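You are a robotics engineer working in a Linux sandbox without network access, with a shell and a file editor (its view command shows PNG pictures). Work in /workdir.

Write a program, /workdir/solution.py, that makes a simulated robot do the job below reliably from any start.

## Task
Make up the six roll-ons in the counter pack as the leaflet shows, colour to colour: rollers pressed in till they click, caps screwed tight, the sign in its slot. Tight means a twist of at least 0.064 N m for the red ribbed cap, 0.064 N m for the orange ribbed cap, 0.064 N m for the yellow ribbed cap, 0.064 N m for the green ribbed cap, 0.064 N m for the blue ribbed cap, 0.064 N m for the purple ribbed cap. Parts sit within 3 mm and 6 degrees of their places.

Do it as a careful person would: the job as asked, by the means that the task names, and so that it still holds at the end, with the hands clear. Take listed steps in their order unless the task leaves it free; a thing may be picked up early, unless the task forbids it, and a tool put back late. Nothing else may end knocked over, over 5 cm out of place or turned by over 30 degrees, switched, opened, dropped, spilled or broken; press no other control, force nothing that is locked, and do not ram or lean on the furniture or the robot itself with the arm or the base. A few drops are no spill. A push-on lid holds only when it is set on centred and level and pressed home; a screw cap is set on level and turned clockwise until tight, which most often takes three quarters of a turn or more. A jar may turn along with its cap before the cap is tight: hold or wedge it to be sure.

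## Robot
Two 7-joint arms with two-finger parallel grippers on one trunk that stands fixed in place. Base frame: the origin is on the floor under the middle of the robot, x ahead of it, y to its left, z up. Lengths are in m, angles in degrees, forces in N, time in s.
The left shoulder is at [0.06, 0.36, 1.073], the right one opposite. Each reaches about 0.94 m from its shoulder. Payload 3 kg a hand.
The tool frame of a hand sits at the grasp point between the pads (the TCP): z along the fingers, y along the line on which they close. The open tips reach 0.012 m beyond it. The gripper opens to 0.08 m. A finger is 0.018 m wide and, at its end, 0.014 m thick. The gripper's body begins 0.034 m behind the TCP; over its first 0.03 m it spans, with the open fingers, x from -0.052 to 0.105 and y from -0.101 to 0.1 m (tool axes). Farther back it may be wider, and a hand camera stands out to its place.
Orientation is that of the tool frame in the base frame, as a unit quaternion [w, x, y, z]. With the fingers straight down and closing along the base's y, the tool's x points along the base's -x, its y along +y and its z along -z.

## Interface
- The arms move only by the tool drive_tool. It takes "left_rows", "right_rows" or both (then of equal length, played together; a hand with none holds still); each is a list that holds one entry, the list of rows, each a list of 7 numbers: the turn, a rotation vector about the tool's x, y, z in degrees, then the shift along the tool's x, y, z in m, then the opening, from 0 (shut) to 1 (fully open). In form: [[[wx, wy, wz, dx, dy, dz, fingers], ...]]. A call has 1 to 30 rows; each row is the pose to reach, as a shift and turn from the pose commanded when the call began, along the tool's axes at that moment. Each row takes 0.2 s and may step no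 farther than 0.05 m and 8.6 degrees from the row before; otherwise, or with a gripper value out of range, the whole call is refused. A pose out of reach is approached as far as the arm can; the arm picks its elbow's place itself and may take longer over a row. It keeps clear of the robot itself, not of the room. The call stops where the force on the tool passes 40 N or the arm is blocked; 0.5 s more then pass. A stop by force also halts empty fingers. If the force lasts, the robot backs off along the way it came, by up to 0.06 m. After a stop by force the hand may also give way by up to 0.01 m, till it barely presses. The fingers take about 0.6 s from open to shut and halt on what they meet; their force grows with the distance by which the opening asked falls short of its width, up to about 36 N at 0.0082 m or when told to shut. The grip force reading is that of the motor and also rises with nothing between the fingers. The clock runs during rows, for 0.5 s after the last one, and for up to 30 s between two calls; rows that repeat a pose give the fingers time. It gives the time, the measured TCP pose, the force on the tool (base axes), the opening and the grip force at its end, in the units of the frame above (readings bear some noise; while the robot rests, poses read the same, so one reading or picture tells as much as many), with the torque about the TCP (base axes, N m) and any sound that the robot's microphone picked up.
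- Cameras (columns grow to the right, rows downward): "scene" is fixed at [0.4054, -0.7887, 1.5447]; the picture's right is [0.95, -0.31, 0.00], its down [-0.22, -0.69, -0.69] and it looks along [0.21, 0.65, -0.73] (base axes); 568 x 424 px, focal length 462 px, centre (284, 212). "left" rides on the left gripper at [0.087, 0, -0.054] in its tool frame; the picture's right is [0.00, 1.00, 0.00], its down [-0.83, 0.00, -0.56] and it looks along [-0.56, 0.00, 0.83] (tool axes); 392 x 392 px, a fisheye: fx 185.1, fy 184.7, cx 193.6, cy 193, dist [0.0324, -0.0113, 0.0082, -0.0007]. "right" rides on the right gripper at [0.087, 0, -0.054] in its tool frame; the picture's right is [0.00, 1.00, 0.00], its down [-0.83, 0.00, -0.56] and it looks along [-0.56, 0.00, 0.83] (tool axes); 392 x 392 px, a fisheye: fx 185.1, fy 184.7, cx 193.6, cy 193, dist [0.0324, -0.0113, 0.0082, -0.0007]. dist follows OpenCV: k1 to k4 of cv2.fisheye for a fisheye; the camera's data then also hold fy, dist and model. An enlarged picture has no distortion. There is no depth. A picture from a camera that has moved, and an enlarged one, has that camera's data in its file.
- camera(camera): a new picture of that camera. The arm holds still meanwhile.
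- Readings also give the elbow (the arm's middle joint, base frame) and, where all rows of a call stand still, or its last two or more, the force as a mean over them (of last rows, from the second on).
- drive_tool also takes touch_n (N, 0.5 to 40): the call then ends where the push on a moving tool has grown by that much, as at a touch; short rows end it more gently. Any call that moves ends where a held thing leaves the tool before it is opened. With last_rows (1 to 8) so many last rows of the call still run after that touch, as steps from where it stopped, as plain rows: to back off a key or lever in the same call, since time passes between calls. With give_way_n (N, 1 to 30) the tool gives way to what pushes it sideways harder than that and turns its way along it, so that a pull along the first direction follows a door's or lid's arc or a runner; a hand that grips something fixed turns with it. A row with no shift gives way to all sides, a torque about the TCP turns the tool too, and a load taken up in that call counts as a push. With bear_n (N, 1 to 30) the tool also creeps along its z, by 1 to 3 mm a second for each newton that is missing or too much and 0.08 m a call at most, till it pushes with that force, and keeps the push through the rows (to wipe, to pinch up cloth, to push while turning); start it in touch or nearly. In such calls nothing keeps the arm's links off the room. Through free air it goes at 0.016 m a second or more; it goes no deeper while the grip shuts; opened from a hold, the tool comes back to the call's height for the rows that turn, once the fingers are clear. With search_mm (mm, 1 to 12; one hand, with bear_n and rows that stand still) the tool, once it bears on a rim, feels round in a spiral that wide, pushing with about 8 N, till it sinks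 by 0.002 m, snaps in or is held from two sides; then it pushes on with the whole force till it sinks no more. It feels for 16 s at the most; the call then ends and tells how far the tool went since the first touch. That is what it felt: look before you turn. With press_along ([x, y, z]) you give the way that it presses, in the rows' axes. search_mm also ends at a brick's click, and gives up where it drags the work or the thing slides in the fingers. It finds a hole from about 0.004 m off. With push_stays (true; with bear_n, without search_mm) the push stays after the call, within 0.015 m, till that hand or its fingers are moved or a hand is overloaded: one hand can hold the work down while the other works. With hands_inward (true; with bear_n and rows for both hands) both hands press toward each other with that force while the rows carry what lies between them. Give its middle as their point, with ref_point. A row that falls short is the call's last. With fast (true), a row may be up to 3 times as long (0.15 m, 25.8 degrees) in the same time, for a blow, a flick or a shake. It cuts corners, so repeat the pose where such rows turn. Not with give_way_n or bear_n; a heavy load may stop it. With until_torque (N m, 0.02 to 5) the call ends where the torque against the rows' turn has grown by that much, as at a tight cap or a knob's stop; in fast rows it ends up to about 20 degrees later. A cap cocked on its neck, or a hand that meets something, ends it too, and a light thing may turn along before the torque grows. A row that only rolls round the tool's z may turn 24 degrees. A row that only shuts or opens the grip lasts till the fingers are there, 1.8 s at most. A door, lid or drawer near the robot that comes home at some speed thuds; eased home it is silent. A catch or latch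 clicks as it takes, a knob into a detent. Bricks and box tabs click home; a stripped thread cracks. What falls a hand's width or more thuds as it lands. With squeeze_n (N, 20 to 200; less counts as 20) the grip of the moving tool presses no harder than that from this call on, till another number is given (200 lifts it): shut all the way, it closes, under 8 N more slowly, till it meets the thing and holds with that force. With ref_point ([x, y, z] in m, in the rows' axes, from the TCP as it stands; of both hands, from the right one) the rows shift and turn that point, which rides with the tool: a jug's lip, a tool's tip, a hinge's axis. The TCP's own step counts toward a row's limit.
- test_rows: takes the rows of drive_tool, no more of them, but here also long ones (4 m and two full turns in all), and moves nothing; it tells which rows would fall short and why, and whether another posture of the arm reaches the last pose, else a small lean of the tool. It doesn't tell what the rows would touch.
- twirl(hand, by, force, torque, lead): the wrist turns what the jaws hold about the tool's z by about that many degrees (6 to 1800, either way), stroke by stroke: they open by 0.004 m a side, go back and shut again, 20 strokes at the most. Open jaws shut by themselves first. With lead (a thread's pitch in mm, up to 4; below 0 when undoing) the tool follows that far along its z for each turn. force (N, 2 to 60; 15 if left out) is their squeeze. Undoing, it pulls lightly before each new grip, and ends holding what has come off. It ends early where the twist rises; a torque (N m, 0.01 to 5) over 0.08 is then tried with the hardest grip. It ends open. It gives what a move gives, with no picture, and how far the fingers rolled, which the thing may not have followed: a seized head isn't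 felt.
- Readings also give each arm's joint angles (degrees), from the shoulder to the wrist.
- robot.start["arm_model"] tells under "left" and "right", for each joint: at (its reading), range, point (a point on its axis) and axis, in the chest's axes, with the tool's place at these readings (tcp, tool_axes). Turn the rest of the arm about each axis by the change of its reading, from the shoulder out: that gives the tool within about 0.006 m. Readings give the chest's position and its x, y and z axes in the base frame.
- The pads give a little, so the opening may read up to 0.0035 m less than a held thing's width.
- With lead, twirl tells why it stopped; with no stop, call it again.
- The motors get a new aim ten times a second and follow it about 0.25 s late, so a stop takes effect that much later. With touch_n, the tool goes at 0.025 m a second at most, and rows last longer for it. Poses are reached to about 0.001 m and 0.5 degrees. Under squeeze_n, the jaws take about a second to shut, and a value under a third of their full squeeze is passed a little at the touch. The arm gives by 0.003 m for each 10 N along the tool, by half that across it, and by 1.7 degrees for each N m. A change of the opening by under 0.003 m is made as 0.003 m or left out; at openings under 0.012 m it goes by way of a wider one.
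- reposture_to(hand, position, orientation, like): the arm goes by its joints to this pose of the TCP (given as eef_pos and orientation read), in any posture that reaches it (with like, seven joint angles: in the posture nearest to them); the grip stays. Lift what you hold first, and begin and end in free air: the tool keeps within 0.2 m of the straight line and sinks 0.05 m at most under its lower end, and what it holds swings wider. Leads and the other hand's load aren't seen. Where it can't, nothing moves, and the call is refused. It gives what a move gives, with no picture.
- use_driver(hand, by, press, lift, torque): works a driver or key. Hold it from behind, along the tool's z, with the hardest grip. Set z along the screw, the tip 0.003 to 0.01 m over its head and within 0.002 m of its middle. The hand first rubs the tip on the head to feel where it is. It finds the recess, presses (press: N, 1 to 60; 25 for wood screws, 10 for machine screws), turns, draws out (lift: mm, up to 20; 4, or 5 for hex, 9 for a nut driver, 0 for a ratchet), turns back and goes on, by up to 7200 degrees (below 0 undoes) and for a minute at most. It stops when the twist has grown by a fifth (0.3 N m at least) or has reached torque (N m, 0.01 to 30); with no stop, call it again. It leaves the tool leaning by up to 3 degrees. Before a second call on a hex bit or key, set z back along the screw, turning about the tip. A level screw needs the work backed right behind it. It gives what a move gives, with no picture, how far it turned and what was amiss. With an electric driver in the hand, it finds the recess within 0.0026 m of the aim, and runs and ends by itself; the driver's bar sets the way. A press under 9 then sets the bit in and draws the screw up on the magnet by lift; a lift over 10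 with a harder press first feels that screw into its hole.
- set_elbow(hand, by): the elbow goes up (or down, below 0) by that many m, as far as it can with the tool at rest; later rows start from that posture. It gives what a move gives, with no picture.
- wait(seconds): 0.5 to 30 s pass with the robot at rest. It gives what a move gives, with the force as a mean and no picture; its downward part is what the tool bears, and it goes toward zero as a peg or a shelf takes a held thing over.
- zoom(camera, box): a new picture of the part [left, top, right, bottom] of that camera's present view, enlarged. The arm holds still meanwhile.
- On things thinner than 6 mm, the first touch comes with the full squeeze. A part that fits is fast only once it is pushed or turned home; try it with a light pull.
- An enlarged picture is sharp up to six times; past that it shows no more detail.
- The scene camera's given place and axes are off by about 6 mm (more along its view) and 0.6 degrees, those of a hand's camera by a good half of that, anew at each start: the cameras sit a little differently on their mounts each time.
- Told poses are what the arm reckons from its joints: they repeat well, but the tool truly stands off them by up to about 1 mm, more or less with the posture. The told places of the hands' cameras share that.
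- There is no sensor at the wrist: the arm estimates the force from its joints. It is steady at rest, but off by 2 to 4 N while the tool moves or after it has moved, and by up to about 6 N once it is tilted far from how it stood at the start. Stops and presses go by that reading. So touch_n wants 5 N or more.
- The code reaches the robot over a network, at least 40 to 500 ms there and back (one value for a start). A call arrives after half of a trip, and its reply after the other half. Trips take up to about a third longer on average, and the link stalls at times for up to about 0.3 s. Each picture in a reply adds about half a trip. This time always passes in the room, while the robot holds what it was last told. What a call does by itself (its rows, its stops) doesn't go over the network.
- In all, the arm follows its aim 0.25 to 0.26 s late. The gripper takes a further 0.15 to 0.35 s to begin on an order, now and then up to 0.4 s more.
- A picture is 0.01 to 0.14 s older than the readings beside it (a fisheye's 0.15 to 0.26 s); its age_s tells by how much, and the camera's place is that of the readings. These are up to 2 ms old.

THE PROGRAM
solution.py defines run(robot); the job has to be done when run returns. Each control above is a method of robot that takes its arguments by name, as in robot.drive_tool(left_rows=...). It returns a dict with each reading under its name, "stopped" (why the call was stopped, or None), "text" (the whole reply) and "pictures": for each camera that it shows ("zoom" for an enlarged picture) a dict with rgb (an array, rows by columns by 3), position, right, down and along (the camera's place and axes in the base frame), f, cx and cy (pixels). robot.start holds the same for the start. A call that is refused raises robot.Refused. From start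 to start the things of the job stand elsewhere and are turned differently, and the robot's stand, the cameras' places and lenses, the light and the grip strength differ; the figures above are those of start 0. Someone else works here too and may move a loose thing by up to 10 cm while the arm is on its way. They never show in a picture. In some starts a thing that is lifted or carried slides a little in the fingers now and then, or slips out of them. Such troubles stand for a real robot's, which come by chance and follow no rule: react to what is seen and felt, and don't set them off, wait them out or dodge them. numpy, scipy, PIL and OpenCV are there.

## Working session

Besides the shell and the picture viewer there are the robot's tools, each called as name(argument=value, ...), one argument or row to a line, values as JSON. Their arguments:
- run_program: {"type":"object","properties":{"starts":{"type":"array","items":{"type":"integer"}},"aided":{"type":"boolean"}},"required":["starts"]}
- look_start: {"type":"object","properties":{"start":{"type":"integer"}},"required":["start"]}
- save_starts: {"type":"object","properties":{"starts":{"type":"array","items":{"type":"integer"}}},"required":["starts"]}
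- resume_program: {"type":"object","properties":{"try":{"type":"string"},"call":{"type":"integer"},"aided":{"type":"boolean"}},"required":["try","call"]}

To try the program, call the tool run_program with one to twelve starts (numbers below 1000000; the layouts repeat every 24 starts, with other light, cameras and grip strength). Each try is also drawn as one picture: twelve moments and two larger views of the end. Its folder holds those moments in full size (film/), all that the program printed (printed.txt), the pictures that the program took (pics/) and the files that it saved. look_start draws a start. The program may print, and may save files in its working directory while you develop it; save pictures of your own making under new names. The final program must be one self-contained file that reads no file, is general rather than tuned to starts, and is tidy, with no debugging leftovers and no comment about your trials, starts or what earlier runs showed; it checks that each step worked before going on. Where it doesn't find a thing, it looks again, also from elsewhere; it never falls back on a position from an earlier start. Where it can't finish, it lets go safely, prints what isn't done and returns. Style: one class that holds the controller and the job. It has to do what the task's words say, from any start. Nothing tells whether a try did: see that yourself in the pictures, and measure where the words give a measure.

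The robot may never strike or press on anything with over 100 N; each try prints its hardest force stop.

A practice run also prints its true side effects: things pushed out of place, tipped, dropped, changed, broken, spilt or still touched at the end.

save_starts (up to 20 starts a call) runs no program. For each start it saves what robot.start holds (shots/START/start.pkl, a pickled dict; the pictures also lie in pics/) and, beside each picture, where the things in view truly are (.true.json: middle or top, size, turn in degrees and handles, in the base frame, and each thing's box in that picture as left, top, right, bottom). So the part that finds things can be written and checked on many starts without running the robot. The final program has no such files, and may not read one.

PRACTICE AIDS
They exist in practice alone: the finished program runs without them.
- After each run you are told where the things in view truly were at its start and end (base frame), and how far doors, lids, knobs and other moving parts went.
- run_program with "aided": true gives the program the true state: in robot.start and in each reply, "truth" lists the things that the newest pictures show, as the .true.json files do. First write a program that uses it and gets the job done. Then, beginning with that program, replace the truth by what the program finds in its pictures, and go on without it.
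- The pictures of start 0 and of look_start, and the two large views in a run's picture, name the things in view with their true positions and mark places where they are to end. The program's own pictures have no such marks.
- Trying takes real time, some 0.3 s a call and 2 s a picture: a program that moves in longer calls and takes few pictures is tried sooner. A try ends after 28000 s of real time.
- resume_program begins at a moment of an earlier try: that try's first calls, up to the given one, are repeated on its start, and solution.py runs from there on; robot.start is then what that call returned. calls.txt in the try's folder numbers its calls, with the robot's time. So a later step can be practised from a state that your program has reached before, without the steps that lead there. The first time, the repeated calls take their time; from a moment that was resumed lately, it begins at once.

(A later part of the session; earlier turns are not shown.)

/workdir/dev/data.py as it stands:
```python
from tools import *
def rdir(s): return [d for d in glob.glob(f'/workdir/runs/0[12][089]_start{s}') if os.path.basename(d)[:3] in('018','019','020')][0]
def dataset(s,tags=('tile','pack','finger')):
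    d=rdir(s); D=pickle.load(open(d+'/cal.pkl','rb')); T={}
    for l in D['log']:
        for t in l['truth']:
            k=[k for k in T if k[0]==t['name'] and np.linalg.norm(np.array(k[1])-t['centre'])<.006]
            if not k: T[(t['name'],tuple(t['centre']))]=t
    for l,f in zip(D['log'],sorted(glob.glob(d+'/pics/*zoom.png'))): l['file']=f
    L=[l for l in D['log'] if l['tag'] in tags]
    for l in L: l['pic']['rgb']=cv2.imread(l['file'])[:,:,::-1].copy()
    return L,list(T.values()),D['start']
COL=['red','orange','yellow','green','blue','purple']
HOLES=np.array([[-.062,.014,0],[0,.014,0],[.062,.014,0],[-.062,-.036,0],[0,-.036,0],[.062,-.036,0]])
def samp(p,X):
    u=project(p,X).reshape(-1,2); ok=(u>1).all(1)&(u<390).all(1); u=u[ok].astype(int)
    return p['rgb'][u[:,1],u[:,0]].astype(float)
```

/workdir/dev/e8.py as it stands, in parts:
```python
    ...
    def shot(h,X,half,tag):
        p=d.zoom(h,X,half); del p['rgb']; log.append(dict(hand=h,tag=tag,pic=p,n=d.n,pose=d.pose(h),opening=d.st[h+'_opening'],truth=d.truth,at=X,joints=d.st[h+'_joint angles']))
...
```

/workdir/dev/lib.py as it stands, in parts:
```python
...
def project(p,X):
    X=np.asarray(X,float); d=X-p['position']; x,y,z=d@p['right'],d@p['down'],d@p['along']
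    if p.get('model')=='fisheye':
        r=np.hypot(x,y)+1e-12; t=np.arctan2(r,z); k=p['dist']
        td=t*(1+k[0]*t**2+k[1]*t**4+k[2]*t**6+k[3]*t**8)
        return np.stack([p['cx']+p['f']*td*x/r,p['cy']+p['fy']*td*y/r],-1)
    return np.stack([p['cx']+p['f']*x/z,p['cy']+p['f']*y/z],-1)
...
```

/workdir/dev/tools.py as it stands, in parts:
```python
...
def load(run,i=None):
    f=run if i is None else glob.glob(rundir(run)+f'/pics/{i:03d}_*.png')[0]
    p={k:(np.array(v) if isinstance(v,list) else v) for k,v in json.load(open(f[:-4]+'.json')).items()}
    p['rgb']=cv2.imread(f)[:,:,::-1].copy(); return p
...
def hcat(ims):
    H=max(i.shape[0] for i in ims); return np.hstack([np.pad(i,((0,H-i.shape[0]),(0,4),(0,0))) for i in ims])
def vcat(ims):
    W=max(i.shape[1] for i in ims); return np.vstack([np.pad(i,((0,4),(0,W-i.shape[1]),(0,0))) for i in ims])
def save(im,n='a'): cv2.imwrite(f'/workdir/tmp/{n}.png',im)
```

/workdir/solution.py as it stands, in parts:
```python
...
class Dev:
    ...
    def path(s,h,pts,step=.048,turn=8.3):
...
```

View /workdir/tmp/a.png

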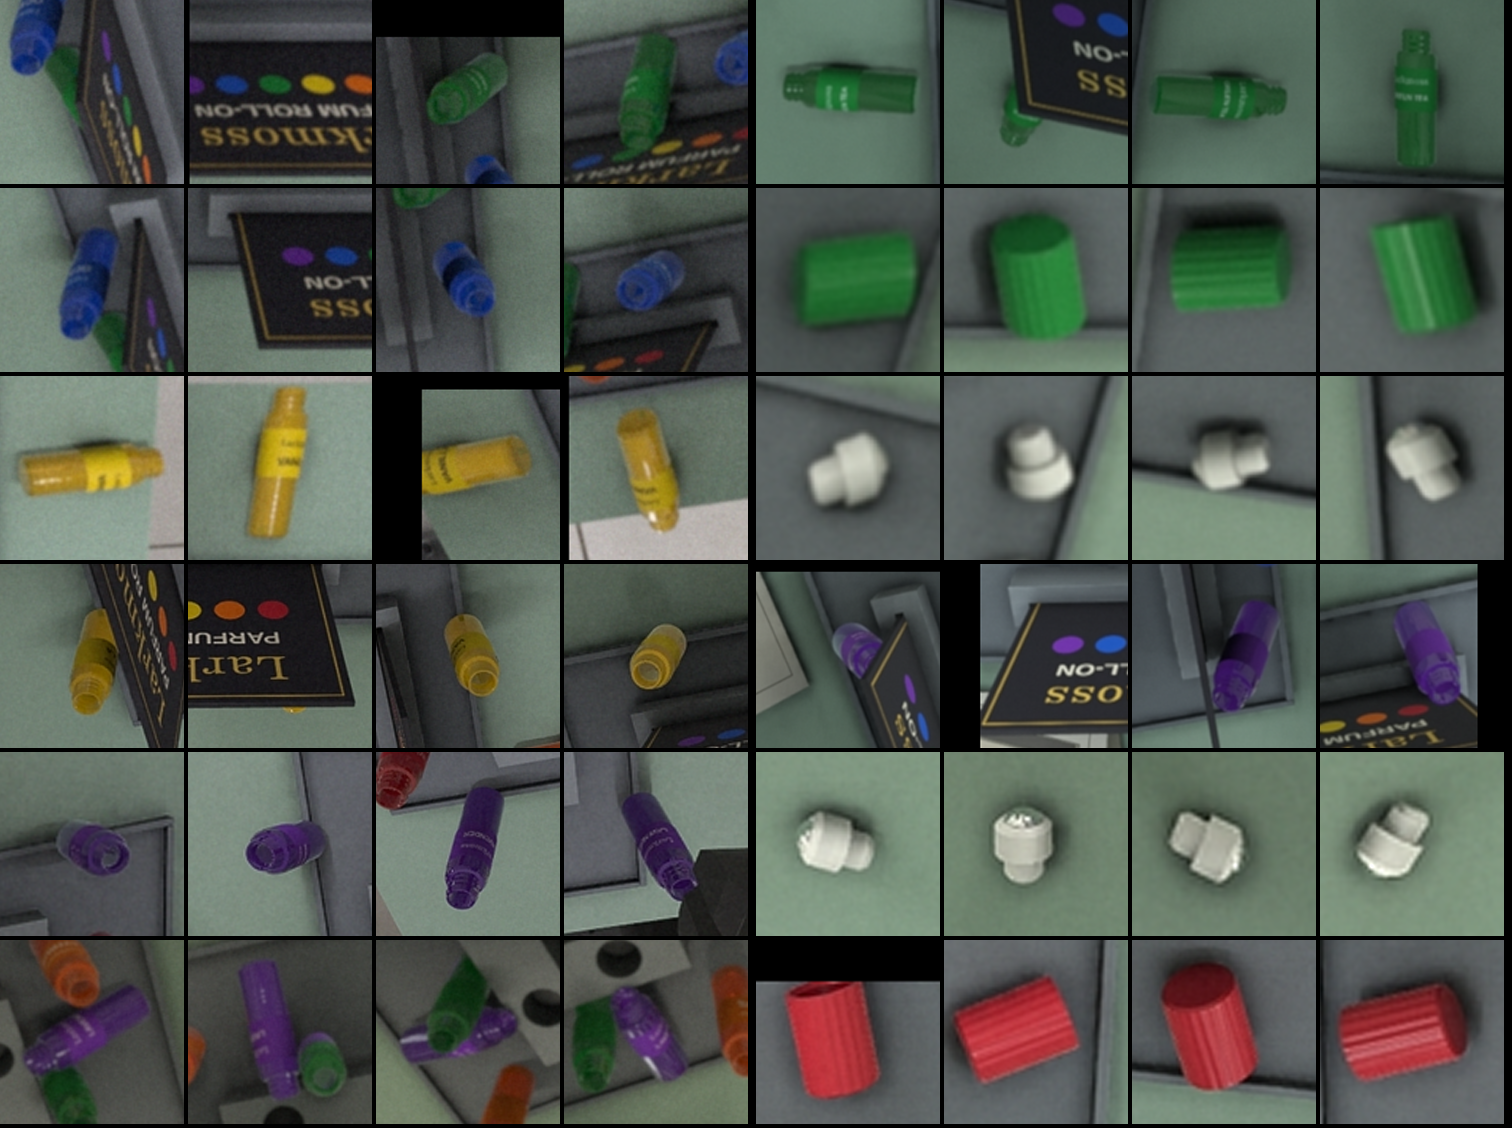

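```bash
cd /workdir/dev; cat > t1.py <<'E'
from data import *
import sys
def mosaic(P,z,x0=.48,x1=1.1,y0=-.7,y1=.75,res=.001):
    g=np.stack(np.meshgrid(np.arange(x1,x0,-res),np.arange(y1,y0,-res),indexing='ij'),-1); X=np.dstack([g,np.full(g.shape[:2],z)])
    st=[]
    for p in P:
        u=project(p,X).astype(np.float32)-.5
        st.append(cv2.remap(p['rgb'].astype(np.float32),u[...,0],u[...,1],cv2.INTER_LINEAR,borderValue=(np.nan,)*3))
    return np.nan_to_num(np.nanmedian(np.array(st),0)).astype(np.uint8)[:,:,::-1]
ims=[]
for s in map(int,sys.argv[1:]):
    L,T,S=dataset(s,('tile',))
    ims.append(np.hstack([mosaic([l['pic'] for l in L if l['hand']=='left'],.75,y0=0,res=.0018),mosaic([l['pic'] for l in L if l['hand']=='right'],.75,y1=0,res=.0018)]))
save(vcat([hcat(ims[i:i+2]) for i in range(0,len(ims),2)]))
E
python3 -W ignore t1.py 0 5 13 18 19 22
```

```text
(no output)
```

View /workdir/tmp/a.png

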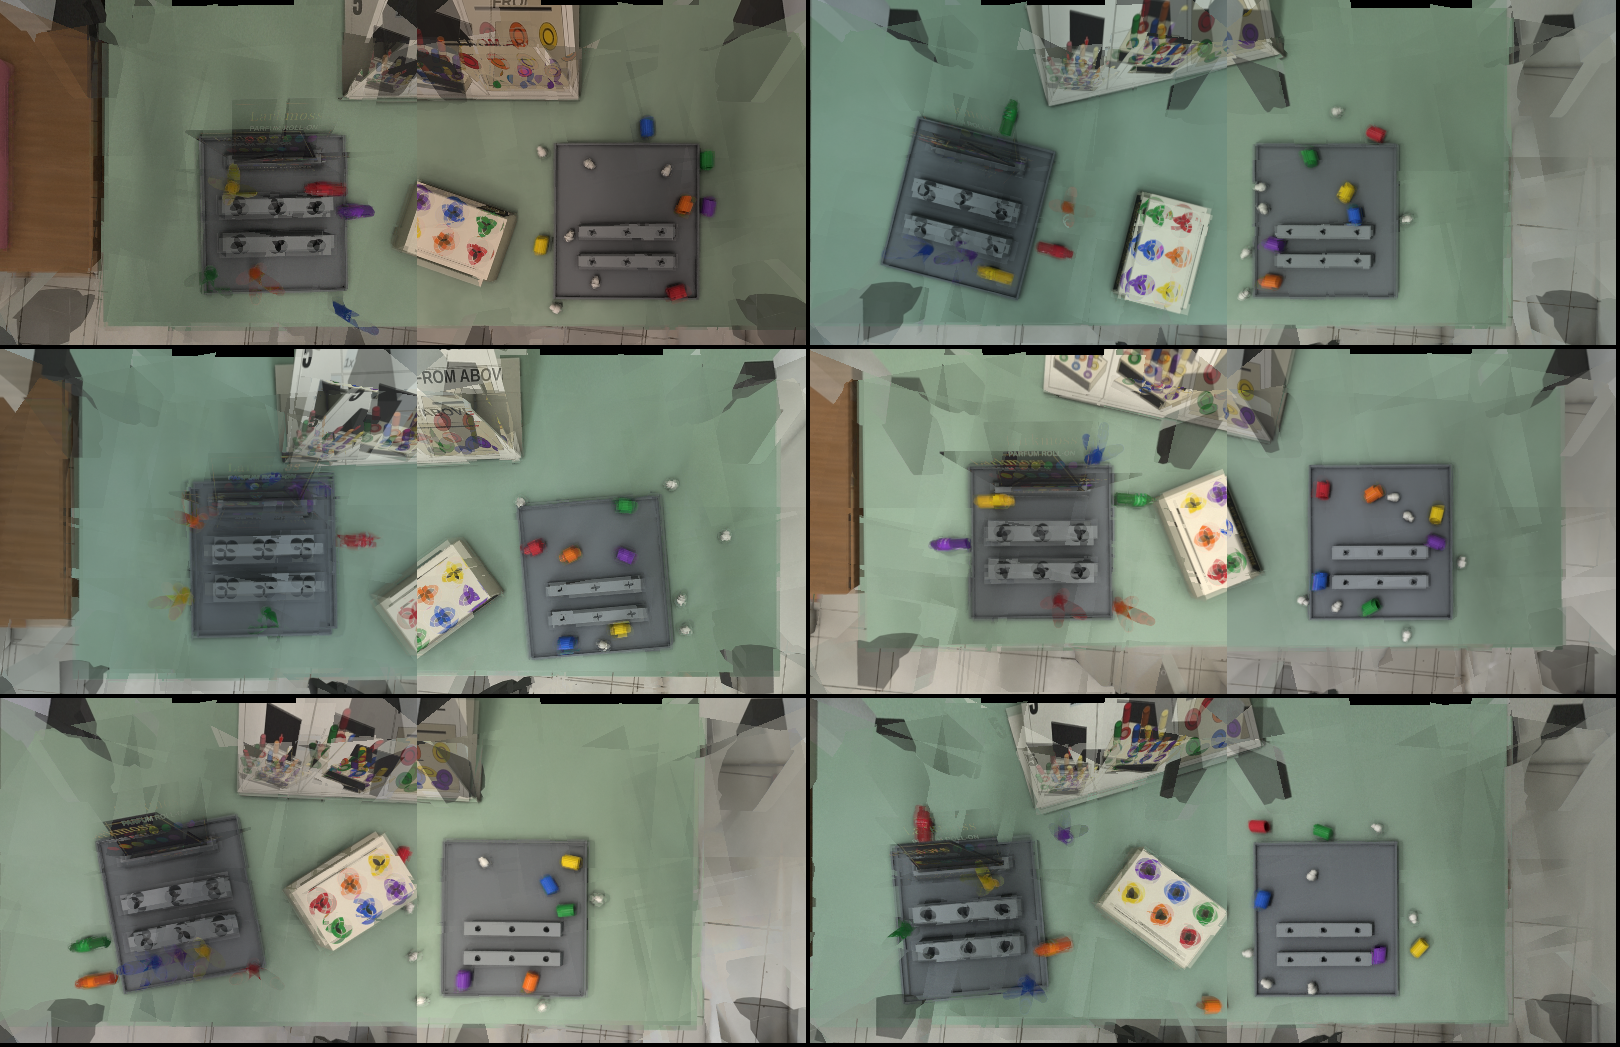

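```bash
mkdir -p /workdir/src; cd /workdir
cat > src/1_head.py <<'E'
"""Makes up six roll-ons in a counter pack: bottles, roller plugs, screw caps, sign."""
from types import SimpleNamespace as Record

import cv2
import numpy as np
from scipy.ndimage import map_coordinates
from scipy.optimize import least_squares
from scipy.spatial.transform import Rotation

MM = 0.001
UP = np.array([0.0, 0.0, 1.0])
SIDE = {"left": 1, "right": -1}
OTHER = {"left": "right", "right": "left"}
TABLE = 0.74

# Picture labels. The six colours come first, in the order of the pack's holes.
COLOURS = ("red", "orange", "yellow", "green", "blue", "purple")
HUE_LIMITS = (8, 36, 80, 180, 245, 315)
WHITE, BLACK, GREY, CLOTH, UNSEEN = range(6, 11)
CREAM = np.array([1.0, 0.96, 0.86])

# The pack, in its own frame: the origin is the middle of its top.
PACK_TOP, PACK_FLOOR = 0.77, 0.746
PACK_HALF = np.array([95, 62, 15]) * MM
HOLES = np.array([[x, y, 0] for y in (14, -36) for x in (-62, 0, 62)]) * MM
RING_RADIUS = 18.3 * MM
SLOT = np.array([0, 49, 0]) * MM
SIGN_HALF = np.array([75, 1.5, 57.5]) * MM

# Round parts: (height, radius) in mm from the middle, upward as they are assembled.
PROFILES = {
    "bottle": [(-32, 9.6), (18.5, 9.9), (21.5, 7.1), (32, 7.0)],
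    "plug": [(-10.4, 4.3), (-9.6, 5), (-2.1, 5), (-2, 7.2), (6.5, 7.2), (8.5, 5.2), (10.2, 2.5)],
    "cap": [(-14, 10.5), (13.2, 10.5), (14, 9.8)],
}

CAMERA_PLACE = np.array([0.0866, 0, -0.0537])
CAMERA_AXES = np.array([[0, 1, 0], [-0.8268, 0, -0.5625], [-0.5625, 0, 0.8268]]).T


def unit(v):
    return v / np.linalg.norm(v, axis=-1, keepdims=True)


def turn(axis, degrees):
    """Matrix of a turn about the axis 'x', 'y' or 'z'."""
    return Rotation.from_euler(axis, degrees, degrees=True).as_matrix()


def tool_axes(yaw, pitch=0, roll=0):
    """Fingers down, camera looking along the yaw; a positive pitch lowers the camera."""
    return turn("z", yaw) @ np.diag([-1.0, 1, -1]) @ turn("y", -pitch) @ turn("x", roll)


def frame_about(axis):
    """Right-handed axes whose third is the given one."""
    first = unit(np.cross(np.eye(3)[np.argmin(abs(axis))], axis))
    return np.column_stack([first, np.cross(axis, first), axis])


def circle(count):
    angle = np.arange(count) * 2 * np.pi / count
    return np.column_stack([np.cos(angle), np.sin(angle), np.zeros(count)])


def lattice(*ranges):
    return np.stack(np.meshgrid(*ranges, indexing="ij"), -1).reshape(-1, len(ranges))


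def signed_distance(mask):
    """Distance in pixels from the mask's edge, negative inside."""
    mask = mask.astype(np.uint8)
    outside, inside = (cv2.distanceTransform(m, cv2.DIST_L2, 5) for m in (1 - mask, mask))
    return np.clip(np.where(mask, 0.5 - inside, outside - 0.5), -1e3, 1e3)


def make_shape(profile, step=0.1):
    """A body of revolution: its distance table, points on its skin and points within."""
    height, radius = np.array(profile, float).T
    along, across = np.mgrid[-45:45:step, 0:25:step]
    solid = (along >= height[0]) & (along <= height[-1]) & (across <= np.interp(along, height, radius))
    rings = np.union1d(height, np.linspace(height[0], height[-1], 12))
    skin = [circle(24) * np.interp(h, height, radius) + h * UP for h in rings]
    core = [circle(5) * (np.interp(h, height, radius) - 2) + h * UP
            for h in np.linspace(height[0] + 2, height[-1] - 3, 6)]
    return Record(table=signed_distance(solid) * step * MM, step=step * MM, half=-height[0] * MM,
                  radius=radius.max() * MM, skin=np.vstack(skin) * MM, core=np.vstack(core) * MM)


SHAPES = {kind: make_shape(profile) for kind, profile in PROFILES.items()}


def part_distance(part, points):
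    """Signed distance of points from a round part."""
    shape, offset = SHAPES[part.kind], points - part.centre
    along = offset @ part.axis
    across = np.sqrt(np.maximum((offset ** 2).sum(-1) - along ** 2, 0))
    row, column = np.clip(along, -0.044, 0.044), np.minimum(across, 0.024)
    near = shape.table[np.rint((row + 0.045) / shape.step).astype(int), np.rint(column / shape.step).astype(int)]
    return near + np.hypot(along - row, across - column)


def outline(part, eye):
    """Points of a round part that lie on its silhouette as seen from the eye."""
    points = SHAPES[part.kind].skin @ frame_about(part.axis).T + part.centre
    reach = np.array([1, 2, 3.5, 5, 8, 12, 17, 24, 33]) * MM
    rays = points[:, None] + np.r_[-reach, reach][:, None] * unit(points - eye)[:, None]
    return points[part_distance(part, rays).min(1) > -0.15 * MM]


def project(shot, points):
    """Pixel (column, row) and depth of points."""
    local = (points - shot.eye) @ shot.axes
    depth = np.maximum(local[..., 2], 0.005)
    return shot.centre + shot.f * local[..., :2] / depth[..., None], depth


def on_level(shot, pixels, height):
    """Where the rays through these pixels meet a level plane."""
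    rays = np.c_[(pixels - shot.centre) / shot.f, np.ones(len(pixels))] @ shot.axes.T
    return shot.eye + rays * (height - shot.eye[2]) / np.minimum(rays[:, 2:], -1e-3)


def lookup(shot, image, points, outside):
    """The image's value at each point."""
    pixel = np.floor(project(shot, points)[0]).astype(int)
    within = ((pixel >= 2) & (pixel < len(image) - 2)).all(-1)
    pixel[~within] = 0
    values = image[pixel[..., 1], pixel[..., 0]]
    values[~within] = outside
    return values


def classify(rgb, white):
    """Label of each pixel; white is what a well-lit white surface reads in this camera."""
    smooth = cv2.GaussianBlur(rgb.astype(np.float32), (0, 0), 0.8) / white.astype(np.float32)
    hue, saturation, value = cv2.split(cv2.cvtColor(smooth, cv2.COLOR_RGB2HSV))
    red, green, blue = cv2.split(smooth)
    greenish = 2 * green - red - blue > 0.17 * value
    labels = np.where(greenish, CLOTH, np.where(value > 0.7, WHITE, GREY))
    labels[value < 0.25] = BLACK
    vivid = (saturation > 0.4) & (saturation * value > 0.1)
    return np.where(vivid, np.digitize(hue, HUE_LIMITS) % 6, labels).astype(np.uint8)


def edge_gap(shot, label, points):
    """How far (m) points seem to lie outside the patches that bear a label."""
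    if label not in shot.gaps:
        mask = cv2.morphologyEx((shot.labels == label).astype(np.uint8), cv2.MORPH_CLOSE, np.ones((3, 3)))
        contours = cv2.findContours(mask, cv2.RETR_EXTERNAL, cv2.CHAIN_APPROX_SIMPLE)[0]
        filled = cv2.drawContours(np.zeros_like(mask), [c for c in contours if cv2.contourArea(c) > 20], -1, 1, -1)
        shot.gaps[label] = cv2.GaussianBlur(signed_distance(filled), (0, 0), 0.8)
    pixel, depth = project(shot, points)
    return map_coordinates(shot.gaps[label], pixel.T[::-1] - 0.5, order=1, mode="nearest") * depth / shot.f


def settle(residuals, start, tolerance):
    """Robust least squares; the parameters are scaled like metres."""
    return least_squares(residuals, start, loss="cauchy", f_scale=tolerance, x_scale=MM,
                         xtol=1e-4, ftol=1e-4, max_nfev=12).x
E
cd dev; cat > t2.py <<'E'
import sys; sys.path.insert(0,'../src')
from data import dataset,pickle,save,hcat,vcat
exec(open('../src/1_head.py').read())
np.set_printoptions(precision=2,suppress=True,linewidth=200)
def mk(l):
    p=l['pic']; U,_,V=np.linalg.svd(np.stack([p['right'],p['down'],p['along']],1))
    return Record(hand=l['hand'],rgb=p['rgb'],eye=np.array(p['position']),axes=U@V,f=p['f'],centre=np.array([p['cx'],p['cy']]),gaps={})
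PAL=np.array([[0,0,255],[0,128,255],[0,255,255],[0,200,0],[255,60,0],[200,0,160],[255,255,255],[0,0,0],[110,110,110],[150,190,150],[255,0,255]],np.uint8)
if __name__=='__main__':
  ims=[]
  for s in (1,12,19,5):
    L,T,S=dataset(s); pk=[t for t in T if 'pack' in t['name']][0]; c=np.array(pk['centre'])+[0,0,.015]; R=turn('z',pk['yaw'])
    for h,ids in(('left',(2,3)),('right',(8,15))):
        P=[mk(l) for l in L if l['hand']==h]
        X=c+lattice([-.031,.031],[-.04,-.01,.02],[0])@R.T
        v=np.vstack([lookup(p,p.rgb.astype(float),X,np.nan) for p in P[24:32]]); w=np.nanmedian(v,0)/CREAM
        print(s,h,w,[int(np.nanmedian(lookup(p,p.rgb.astype(float),X,np.nan)[:,1])) for p in P[24:32]])
        for i in ids: ims.append(cv2.resize(np.vstack([P[i].rgb[:,:,::-1],PAL[classify(P[i].rgb,w)]]),None,fx=.5,fy=.5,interpolation=cv2.INTER_AREA))
  save(vcat([hcat(ims[:8]),hcat(ims[8:])]))
E
python3 -W ignore t2.py
```

```text
1 left [180.   167.71 158.14] [161, 171, 189, 205, 157, 201, 149, 146]
1 right [196.5  195.83 192.44] [182, 193, 178, 193, 194, 175, 184, 185]
12 left [150.5  147.92 143.02] [103, 156, 168, 163, 121, 164, 129, 115]
12 right [200.5  189.58 179.07] [190, 188, 142, 184, 189, 180, 159, 181]
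19 left [196.5  192.19 193.6 ] [150, 193, 191, 216, 145, 212, 183, 138]
19 right [248.   242.19 236.63] [210, 236, 150, 231, 236, 239, 200, 224]
5 left [173.5  188.02 190.7 ] [158, 198, 178, 193, 152, 201, 184, 156]
5 right [198.   203.65 200.  ] [188, 208, 148, 223, 182, 197, 191, 164]
```

View /workdir/tmp/a.png

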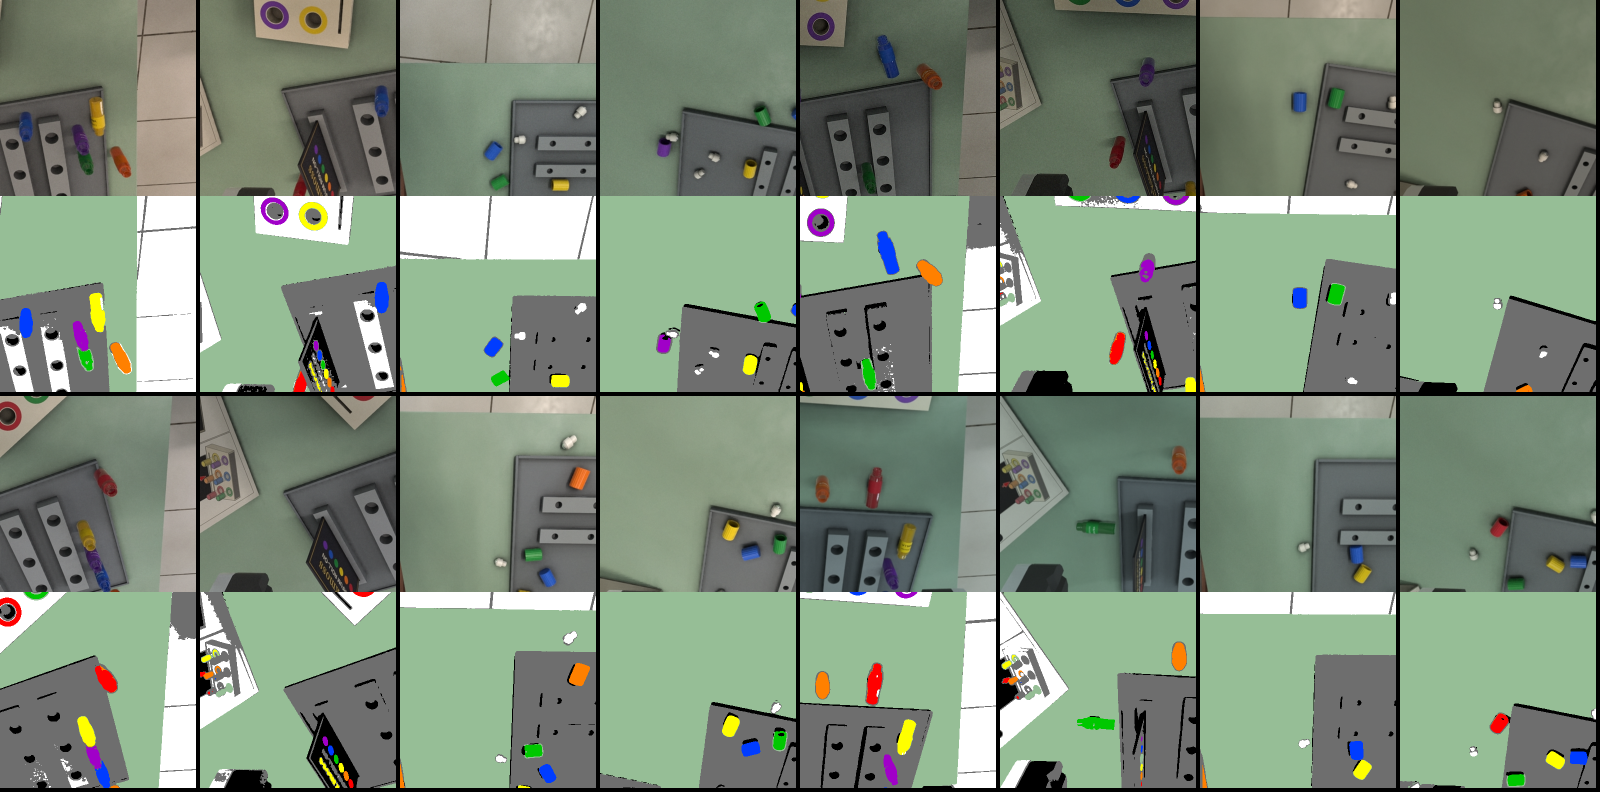

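```bash
cd /workdir/dev; cat > t3.py <<'E'
from t2 import *
from scipy.ndimage import percentile_filter
def relative(rgb,white):
    smooth = cv2.GaussianBlur(rgb.astype(np.float32), (0, 0), 0.8) / white.astype(np.float32)
    red, green, blue = cv2.split(smooth); value=smooth.max(2)
    greenish = 2 * green - red - blue > 0.17 * value
    ground=cv2.resize(value*np.where(greenish,.62,1).astype(np.float32),(28,28),interpolation=cv2.INTER_AREA)
    light=cv2.resize(cv2.GaussianBlur(percentile_filter(ground,40,size=9),(0,0),1.5),value.shape,interpolation=cv2.INTER_LINEAR)
    return value/light,greenish
ims=[]
for s in (1,12,19,5):
    L,T,S=dataset(s); pk=[t for t in T if 'pack' in t['name']][0]; c=np.array(pk['centre'])+[0,0,.015]; R=turn('z',pk['yaw'])
    for h,ids in(('left',(3,)),('right',(8,15,20))):
        P=[mk(l) for l in L if l['hand']==h]
        X=c+lattice([-.031,.031],[-.04,-.01,.02],[0])@R.T
        v=np.vstack([lookup(p,p.rgb.astype(float),X,np.nan) for p in P[24:32]]); w=np.nanmedian(v,0)/CREAM
        for i in ids:
            r,g=relative(P[i].rgb,w); q=cv2.applyColorMap((np.clip(np.floor(r/.25)*.25/2.5,0,1)*255).astype(np.uint8),cv2.COLORMAP_JET)
            q[g]=(q[g]*.5).astype(np.uint8); ims.append(q)
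save(vcat([hcat(ims[i:i+4]) for i in (0,4,8)]))
E
python3 -W ignore t3.py
```

```text
(no output)
```

View /workdir/tmp/a.png

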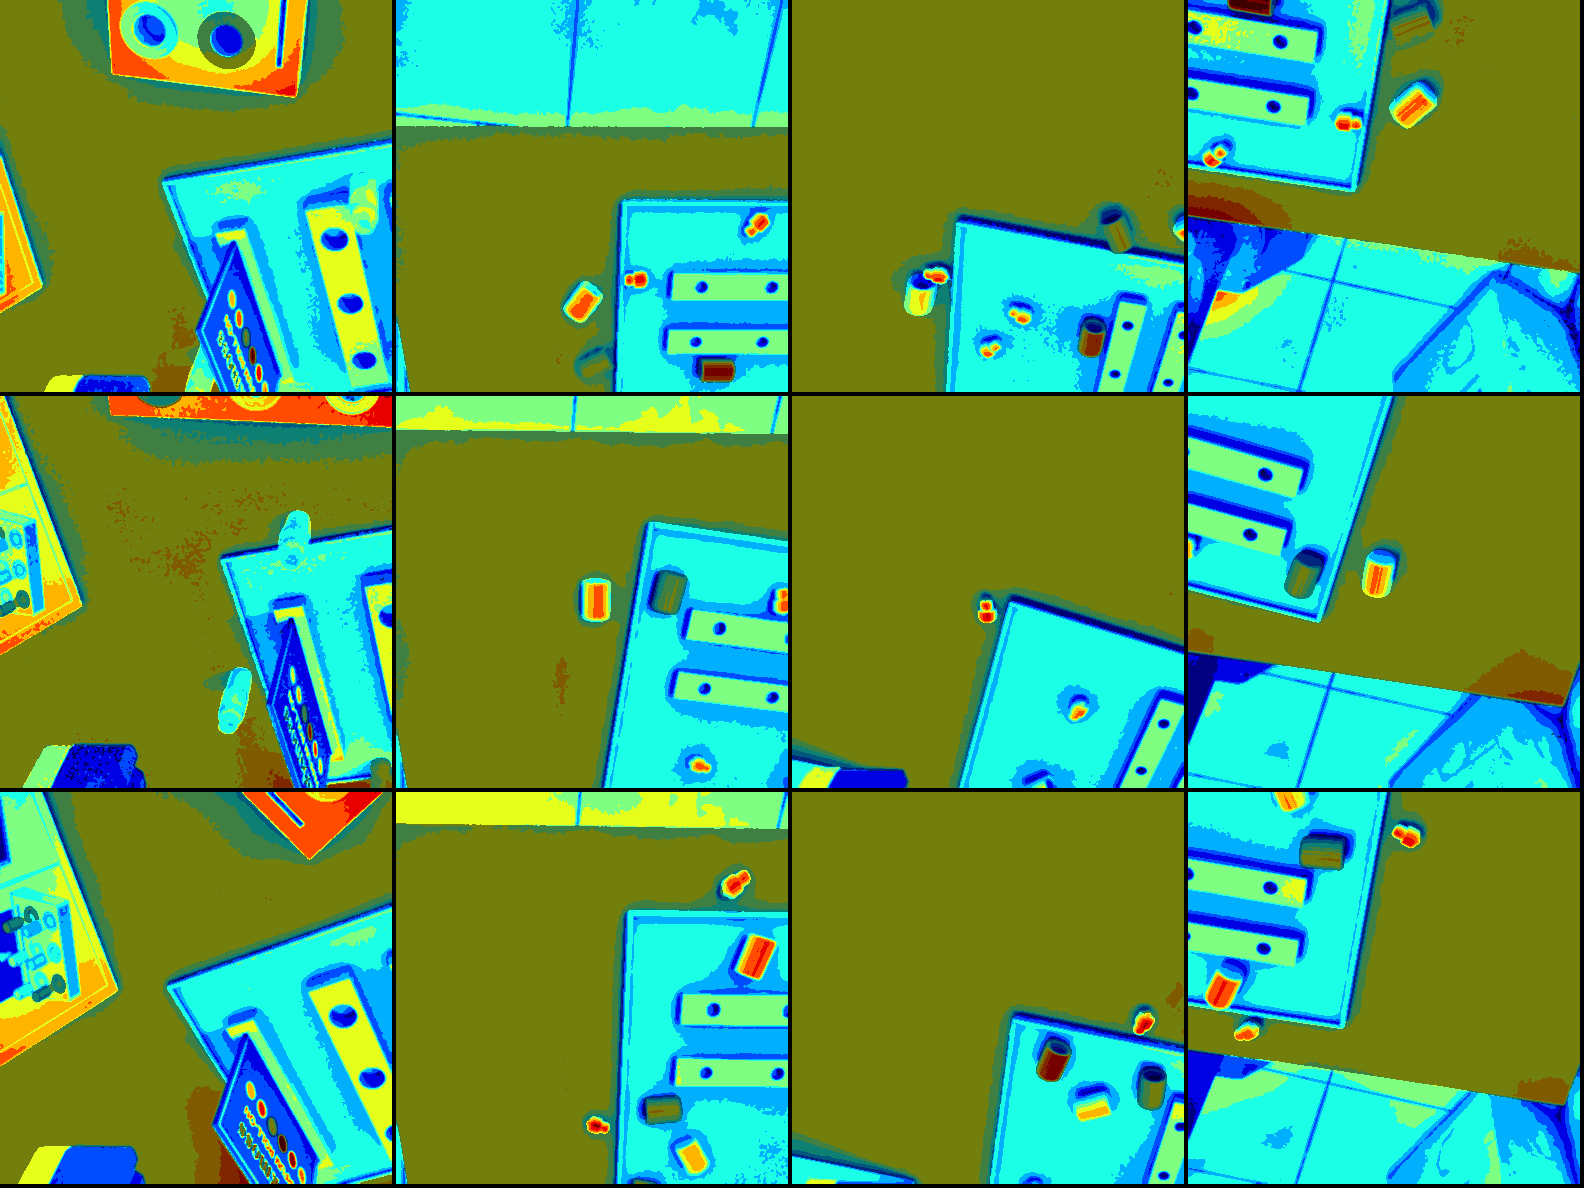

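```bash
cd /workdir; python3 - <<'E'
s=open('src/1_head.py').read()
a=s.index('def classify'); b=s.index('def edge_gap')
s=s[:a]+'''def classify(rgb, white, scale):
    """Label of each pixel, given the camera's white and the picture's pixels per metre."""
    smooth = cv2.GaussianBlur(rgb.astype(np.float32), (0, 0), 0.8) / white.astype(np.float32)
    hue, saturation, value = cv2.split(cv2.cvtColor(smooth, cv2.COLOR_RGB2HSV))
    red, green, blue = cv2.split(smooth)
    cloth = 2 * green - red - blue > 0.17 * value
    vivid = (saturation > 0.4) & (saturation * value > 0.1)
    ground = cv2.resize(np.where(cloth, 0.62 * value, value), (20, 20), interpolation=cv2.INTER_AREA)
    ground = percentile_filter(ground, 45, size=int(np.clip(0.09 * scale * 20 / len(rgb), 5, 19)))
    bright = value / (cv2.resize(cv2.GaussianBlur(ground, (0, 0), 1), value.shape) + 0.01)
    span = 2 * int(min(5 * MM * scale, 25)) + 1
    peak = cv2.dilate(np.where(cloth | vivid, 0, bright), np.ones((span, span)))
    labels = np.select([vivid, cloth, (peak > 1.7) & (bright > 0.58 * peak), bright < 0.72],
                       [np.digitize(hue, HUE_LIMITS) % 6, CLOTH, WHITE, BLACK], GREY)
    return labels.astype(np.uint8)


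'''+s[b:]
s=s.replace("import map_coordinates","import map_coordinates, percentile_filter")
s+='''

def hand_boxes(width):
    """The hand as boxes in its tool frame: (middles, half sizes, axes); the fingers come first."""
    y = width / MM / 2
    rows = [(0, side * (y + a), z, *half, 0) for a, z, half in
            ((7, 2.5, (9, 7, 9.5)), (14.5, -11, (9.5, 5.5, 4)), (18, -24.5, (10.5, 7.5, 9.5))) for side in (1, -1)]
    rows += [(0, 0, -42, 20.5, 102, 8, 0), (0, 0, -60, 24.5, 102, 10, 0), (0, 0, -89, 32, 102, 19, 0),
             (-40.5, 0, -62.5, 11.5, 16, 17.5, 0), (92.5, 0, -64.5, 12.5, 13, 12.5, -34),
             (58, 0, -82, 30, 5, 5, -20), (0, 0, -160, 48, 95, 52, 0)]
    rows = np.array(rows, float)
    return rows[:, :3] * MM, rows[:, 3:6] * MM, turn("y", rows[:, 6])


def hand_corners(width):
    middles, halves, axes = hand_boxes(width)
    return middles[:, None] + (lattice(*[(-1, 1)] * 3) * halves[:, None]) @ axes.transpose(0, 2, 1)


def develop(shot, mount, white):
    """Gives a picture its corrected camera and its labels, with the hand blanked out."""
    shot.eye, shot.axes = remounted(shot, mount).eye, remounted(shot, mount).axes
    shot.labels, shot.gaps = classify(shot.rgb, white, shot.scale), {}
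    blank = np.zeros_like(shot.labels)
    for corners in hand_corners(shot.width)[:7]:
        pixels = project(shot, corners @ shot.tool.axes.T + shot.tool.place)[0]
        cv2.fillConvexPoly(blank, cv2.convexHull(np.rint(pixels).astype(np.int32)), 1)
    span = 2 * int(0.008 * shot.f) + 1
    shot.labels[cv2.dilate(blank, np.ones((span, span))) > 0] = UNSEEN


def remounted(shot, mount):
    """The shot's camera, moved from its told place by a shift and a small turn."""
    return Record(**{**vars(shot), "eye": shot.told_eye + shot.told_axes @ mount[:3],
                     "axes": shot.told_axes @ Rotation.from_rotvec(mount[3:] / LEVER).as_matrix()})


def plan_view(shots, height):
    """For each cell of a level plane, the share of the pictures that show each label there."""
    counts = np.zeros((PLAN_SIZE[0] * PLAN_SIZE[1], UNSEEN + 1), np.float32)
    for shot in shots:
        lens = np.array([[shot.f, 0, shot.centre[0] - 0.5], [0, shot.f, shot.centre[1] - 0.5], [0, 0, 1]])
        plane = np.column_stack([(0, CELL, 0), (CELL, 0, 0), np.r_[PLAN_CORNER, height] - shot.eye])
        labels = cv2.warpPerspective(shot.labels, lens @ shot.axes.T @ plane, PLAN_SIZE[::-1], borderValue=UNSEEN,
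                                     flags=cv2.INTER_NEAREST | cv2.WARP_INVERSE_MAP).ravel()
        seen = np.flatnonzero(labels != UNSEEN)
        counts[seen, labels[seen]] += 1
    return (counts / np.maximum(counts.sum(1, keepdims=True), 2)).reshape(*PLAN_SIZE, -1)


def match(plan, points, layers, xs, ys, yaws):
    """The pose (x, y, yaw) at which points meet the highest values in their layers of a plan."""
    for _ in range(3):
        middles, best = lattice(xs, ys), (-np.inf,)
        for yaw in yaws:
            cells = np.rint((middles[:, None] + (points @ turn("z", yaw).T)[:, :2] - PLAN_CORNER) / CELL).astype(int)
            cells = np.clip(cells, 0, np.array(PLAN_SIZE) - 1)
            scores = plan[cells[..., 0], cells[..., 1], layers].mean(1)
            best = max(best, (scores.max(), *middles[scores.argmax()], yaw))
        xs, ys, yaws = (middle + (old[1] - old[0]) * np.arange(-1, 1.1, 1 / 3)
                        for middle, old in zip(best[1:], (xs, ys, yaws)))
    return best[0], np.array(best[1:])


def level_pose(x, y, yaw, height):
    return Record(place=np.array([x, y, height]), axes=turn("z", yaw), yaw=yaw)


def placed(pose, points):
    return points @ pose.axes.T + pose.place


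def ring_gaps(shot, pack):
    """How far the rims of the pack's coloured rings are off in a picture; zero where unseen."""
    rims = placed(pack, HOLES[:, None] + RING_RADIUS * circle(24))
    gaps = np.array([edge_gap(shot, colour, rim) for colour, rim in enumerate(rims)])
    return gaps.ravel(), lookup(shot, shot.labels, rims, UNSEEN).ravel() != UNSEEN


def fit_pack(pack, shots, mount=None):
    """Fits the pack's pose to its rings, and the camera's mount too if one is given.

    Returns the pose, the mount and, for each picture, the share of the rims that fit.
    """
    def gaps(x):
        pose = level_pose(x[0], x[1], np.degrees(x[2] / LEVER), PACK_TOP + (0 if mount is None else x[3]))
        return pose, [ring_gaps(shot if mount is None else remounted(shot, x[4:]), pose) for shot in shots]

    x = np.r_[pack.place[:2], np.radians(pack.yaw) * LEVER, [] if mount is None else np.r_[0, mount]]
    for tolerance in (4, 1, 0.3):
        seen = np.concatenate([visible for _, visible in gaps(x)[1]])
        x = settle(lambda x: np.concatenate([gap for gap, _ in gaps(x)[1]]) * seen, x, tolerance * MM)
    pose, views = gaps(x)
    return pose, x[4:], np.array([(abs(gap[seen]) < 0.8 * MM).sum() / max(seen.sum(), 40) for gap, seen in views])


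def find_pack(shots):
    rings = (HOLES[:, None] + 0.015 * circle(8)).reshape(-1, 3)
    plan = cv2.GaussianBlur(plan_view(shots, PACK_TOP)[..., :6].copy(), (0, 0), 1.5)
    score, pose = match(plan, rings, np.repeat(range(6), 8), np.arange(0.52, 0.95, 0.008),
                        np.arange(-0.35, 0.5, 0.008), np.arange(-180, 180, 8))
    return level_pose(*pose, PACK_TOP) if score > 0.15 else None
'''
s=s.replace("CAMERA_PLACE =","""# Plan views of the table: corner, cell size and number of cells.
PLAN_CORNER, CELL, PLAN_SIZE = np.array([0.44, -0.74]), 2 * MM, (330, 760)
LEVER = 0.1  # Fits count an angle as the arc it makes at this radius.

CAMERA_PLACE =""")
open('src/1_head.py','w').write(s)
E
cd dev; cat > off.py <<'E'
import sys,time,pickle,os
from data import dataset,save,hcat,vcat,ortho
import glob
exec(''.join(open(f).read() for f in sorted(glob.glob('/workdir/src/*.py'))))
np.set_printoptions(precision=2,suppress=True,linewidth=200)
PAL=np.array([[0,0,255],[0,128,255],[0,255,255],[0,200,0],[255,60,0],[200,0,160],[255,255,255],[0,0,0],[110,110,110],[150,190,150],[255,0,255]],np.uint8)
def mk(l):
    p=l['pic']; U,_,V=np.linalg.svd(np.stack([p['right'],p['down'],p['along']],1)); e=np.array(p['position'])
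    return Record(hand=l['hand'],tag=l['tag'],rgb=p['rgb'],told_eye=e,told_axes=U@V,f=p['f'],centre=np.array([p['cx'],p['cy']]),scale=p['f']/((l['at']-e)@p['along']),tool=Record(place=l['pose'][0],axes=l['pose'][1]),width=l['opening'])
def get(s):
    L,T,S=dataset(s); P=[mk(l) for l in L]; C=pickle.load(open(f'/workdir/tmp/cal{s}.pkl','rb'))
    for p in P: develop(p,*C[p.hand][:2])
    return P,T,C
def pic(p): return dict(rgb=p.rgb,position=p.eye,right=p.axes[:,0],down=p.axes[:,1],along=p.axes[:,2],f=p.f,cx=p.centre[0],cy=p.centre[1])
def pmap(f,a):
    from multiprocessing import Pool
    cv2.setNumThreads(1)
    with Pool(2) as p: return p.map(f,a,1)
E
cat > t4.py <<'E'
from off import *
def one(s):
    L,T,S=dataset(s); P=[mk(l) for l in L]; t0=time.time(); pk=[t for t in T if 'pack' in t['name']][0]
    for p in P: develop(p,np.zeros(6),np.full(3,190.))
    pack=find_pack([p for p in P if p.tag=='tile' and p.hand=='left']); C={}; o=f'{s} {(pack.place-pk["centre"])[:2]*1e3} {pack.yaw-pk["yaw"]:.0f}'
    for h in SIDE:
        Q=[p for p in P if p.tag=='pack' and p.hand==h]
        X=placed(pack,lattice([-.031,.031],[-.04,-.01,.02],[0]))
        w=np.nanmedian(np.vstack([lookup(p,p.rgb.astype(float),X,np.nan) for p in Q]),0)/CREAM
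        for p in Q: develop(p,np.zeros(6),w)
        pose,m,q=fit_pack(pack,Q,np.zeros(6)); C[h]=(m,w,pose)
        o+=f' |{(pose.place-pk["centre"]-[0,0,.015])*1e3} {(pose.yaw-pk["yaw"]+180)%360-180:.1f} m{m[:3]*1e3} q{q.min():.2f}'
    pickle.dump(C,open(f'/workdir/tmp/cal{s}.pkl','wb')); return o+' t%.0f'%(time.time()-t0)
np.set_printoptions(precision=1)
print('\n'.join(pmap(one,range(24))))
E
export OMP_NUM_THREADS=1 OPENBLAS_NUM_THREADS=1; python3 -W ignore t4.py
```

```text
0 [ 0.6 -3.1] 1 |[ 0.3 -1.   0.5] -0.3 m[ 3.2 -2.   4.9] q0.81 |[ 0.4 -1.2 -0.3] 0.1 m[-0.1  1.9  3.8] q0.94 t2
1 [-5.3  7. ] 0 |[-0.5  0.6 -0.3] -0.1 m[-5.9 -3.8 -0.4] q0.67 |[ 2.9 -1.5 -1.7] -1.5 m[ 3.2 -3.  -7.6] q0.27 t2
2 [ 0.9 -0.2] 1 |[-0.6  0.   2.3] -0.5 m[ 5.7 -2.7 -2.6] q0.39 |[-0.4  0.4  1.6] -0.4 m[ 0.9  1.1 -1.9] q0.17 t2
3 [-0.1 -3.6] -1 |[-0.5 -1.2 -1.6] -0.7 m[-1.6 -0.8  3.4] q0.61 |[ 1.7 -0.8  0.6] -0.1 m[ 0.1 -1.9 -6.9] q0.26 t2
4 [-2.4  2. ] 1 |[-0.2  0.2 -0.1] 0.0 m[-4.7 -1.8 -2.2] q0.81 |[0.3 0.3 0.5] -0.0 m[-0.7 -1.5  4.6] q0.73 t2
5 [0.9 1.1] -0 |[-0.1 -0.7  0.8] -0.5 m[ 1.9  1.2 -7.8] q0.24 |[-0.7 -0.4 -0.1] -0.3 m[ 0.2  1.2 -2.7] q0.66 t2
6 [5.6 2.8] 0 |[-0.  -0.9 -0.1] -0.8 m[ 4.8 -3.8 -5.1] q0.68 |[ 1.7 -1.5 -1.2] -0.8 m[ 1.7 -0.9  2.4] q0.20 t2
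7 [-1.2  2.6] -0 |[-0.2 -0.2  2.4] -0.7 m[ 1.1 -1.7 -5.2] q0.40 |[-0.6  0.2  0.6] 0.2 m[ 3.3 -0.6 -8.2] q0.12 t2
8 [0.2 2.1] -1 |[0.8 1.  0.1] 0.7 m[-3.   2.7 -2.2] q0.60 |[-0.9  0.7 -0.4] 0.3 m[-1.3  0.2  4.9] q0.27 t2
9 [-0.8  0.4] -0 |[-0.2 -0.6  0.6] -0.2 m[-1.3  2.8 -2.7] q0.86 |[ 0.7  0.3 -1. ] -0.7 m[ 0.9 -4.2  1.2] q0.53 t2
10 [ 0.8 -1. ] 1 |[ 0.3 -2.6  1.5] -1.4 m[ 2.7 -5.4 -1.3] q0.09 |[ 2.5 -1.1 -1. ] -0.9 m[-4.  -0.7 -5.5] q0.35 t2
11 [0.8 0.8] 0 |[ 0.4 -0.1  0.1] 0.4 m[ 0.2 -2.7 -0.4] q0.92 |[ 1.2 -0.1 -0.3] 0.6 m[-1.9 -4.3 -0.4] q0.52 t2
12 [0.  1.3] -0 |[-0.9 -1.   1.7] -0.1 m[-0.3 -1.  -8.2] q0.51 |[ 0.4 -0.8  0.9] -0.6 m[ 2.8  3.2 -0.8] q0.59 t2
13 [12.9 -6.7] 0 |[-0.2 -1.1 -0.5] -0.1 m[-5.2  0.3  1.2] q0.31 |[ 0.1 -0.7 -1. ] -0.6 m[ 2.8  1.5 -3. ] q0.24 t2
14 [-1.4 -2.6] -0 |[-0.4 -0.3 -0.5] -0.6 m[ 2.6 -0.9  3.5] q0.58 |[-0.7  0.1 -1.5] 0.1 m[-2.8 -1.4  4.3] q0.38 t2
15 [1.9 2.4] 0 |[ 0.3 -1.1  0.6] -0.7 m[ 4.4 -3.5 -7.5] q0.69 |[ 1.4  0.2 -0.7] 0.5 m[-0.4 -5.2  1.1] q0.49 t2
16 [3.4 5.2] 1 |[ 0.5  0.7 -0.6] 0.6 m[ 3.9 -0.3 -5.2] q0.69 |[ 0.8 -0.1  1.7] -0.5 m[-2.4  1.1  2.7] q0.56 t2
17 [-1.4  0.8] 0 |[-0.3  0.3  0.5] -0.1 m[ 0.2 -5.4 -6.2] q0.56 |[0.8 0.7 0.7] 0.5 m[ 2.2  0.4 -4.8] q0.33 t2
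18 [2.4 1.7] -0 |[-0.1 -0.5  0.6] -0.9 m[ 3.1  5.8 -4.1] q0.70 |[ 0.6  0.4 -0.1] -0.4 m[ 2.1  0.4 -1.4] q0.33 t2
19 [-1.1 -0.2] -0 |[-0.7 -0.  -0.9] 0.8 m[-3.8 -1.7  0.4] q0.70 |[-0.9  0.6 -1. ] 0.6 m[-0.9  2.   3.8] q0.30 t2
20 [ 1.3 -1.2] 1 |[0.6 0.5 0.2] 0.7 m[-0.4  1.1  0.1] q0.77 |[-0.1  1.6  0.1] 0.8 m[ 2.7  1.4 -1.5] q0.66 t2
21 [-1.4 -4.4] -0 |[ 0.6 -0.7  0.1] 0.5 m[-2.3  4.   6.2] q0.88 |[ 0.5  0.7 -0.1] 0.8 m[ 2.  -3.3 -3.6] q0.81 t2
22 [-2.   2.8] -0 |[0.3 0.2 0.5] -0.8 m[-2.   1.5 -4.5] q0.62 |[ 0.5  0.6 -0.5] -0.4 m[ 4.7  3.9 -0.9] q0.49 t2
23 [-0.2 -1.2] -0 |[-0.1 -2.   0.6] -1.3 m[ 1.  -2.2 -0.2] q0.21 |[ 0.4 -1.2 -0.6] -0.4 m[ 2.5 -1.1  0.5] q0.28 t2
```

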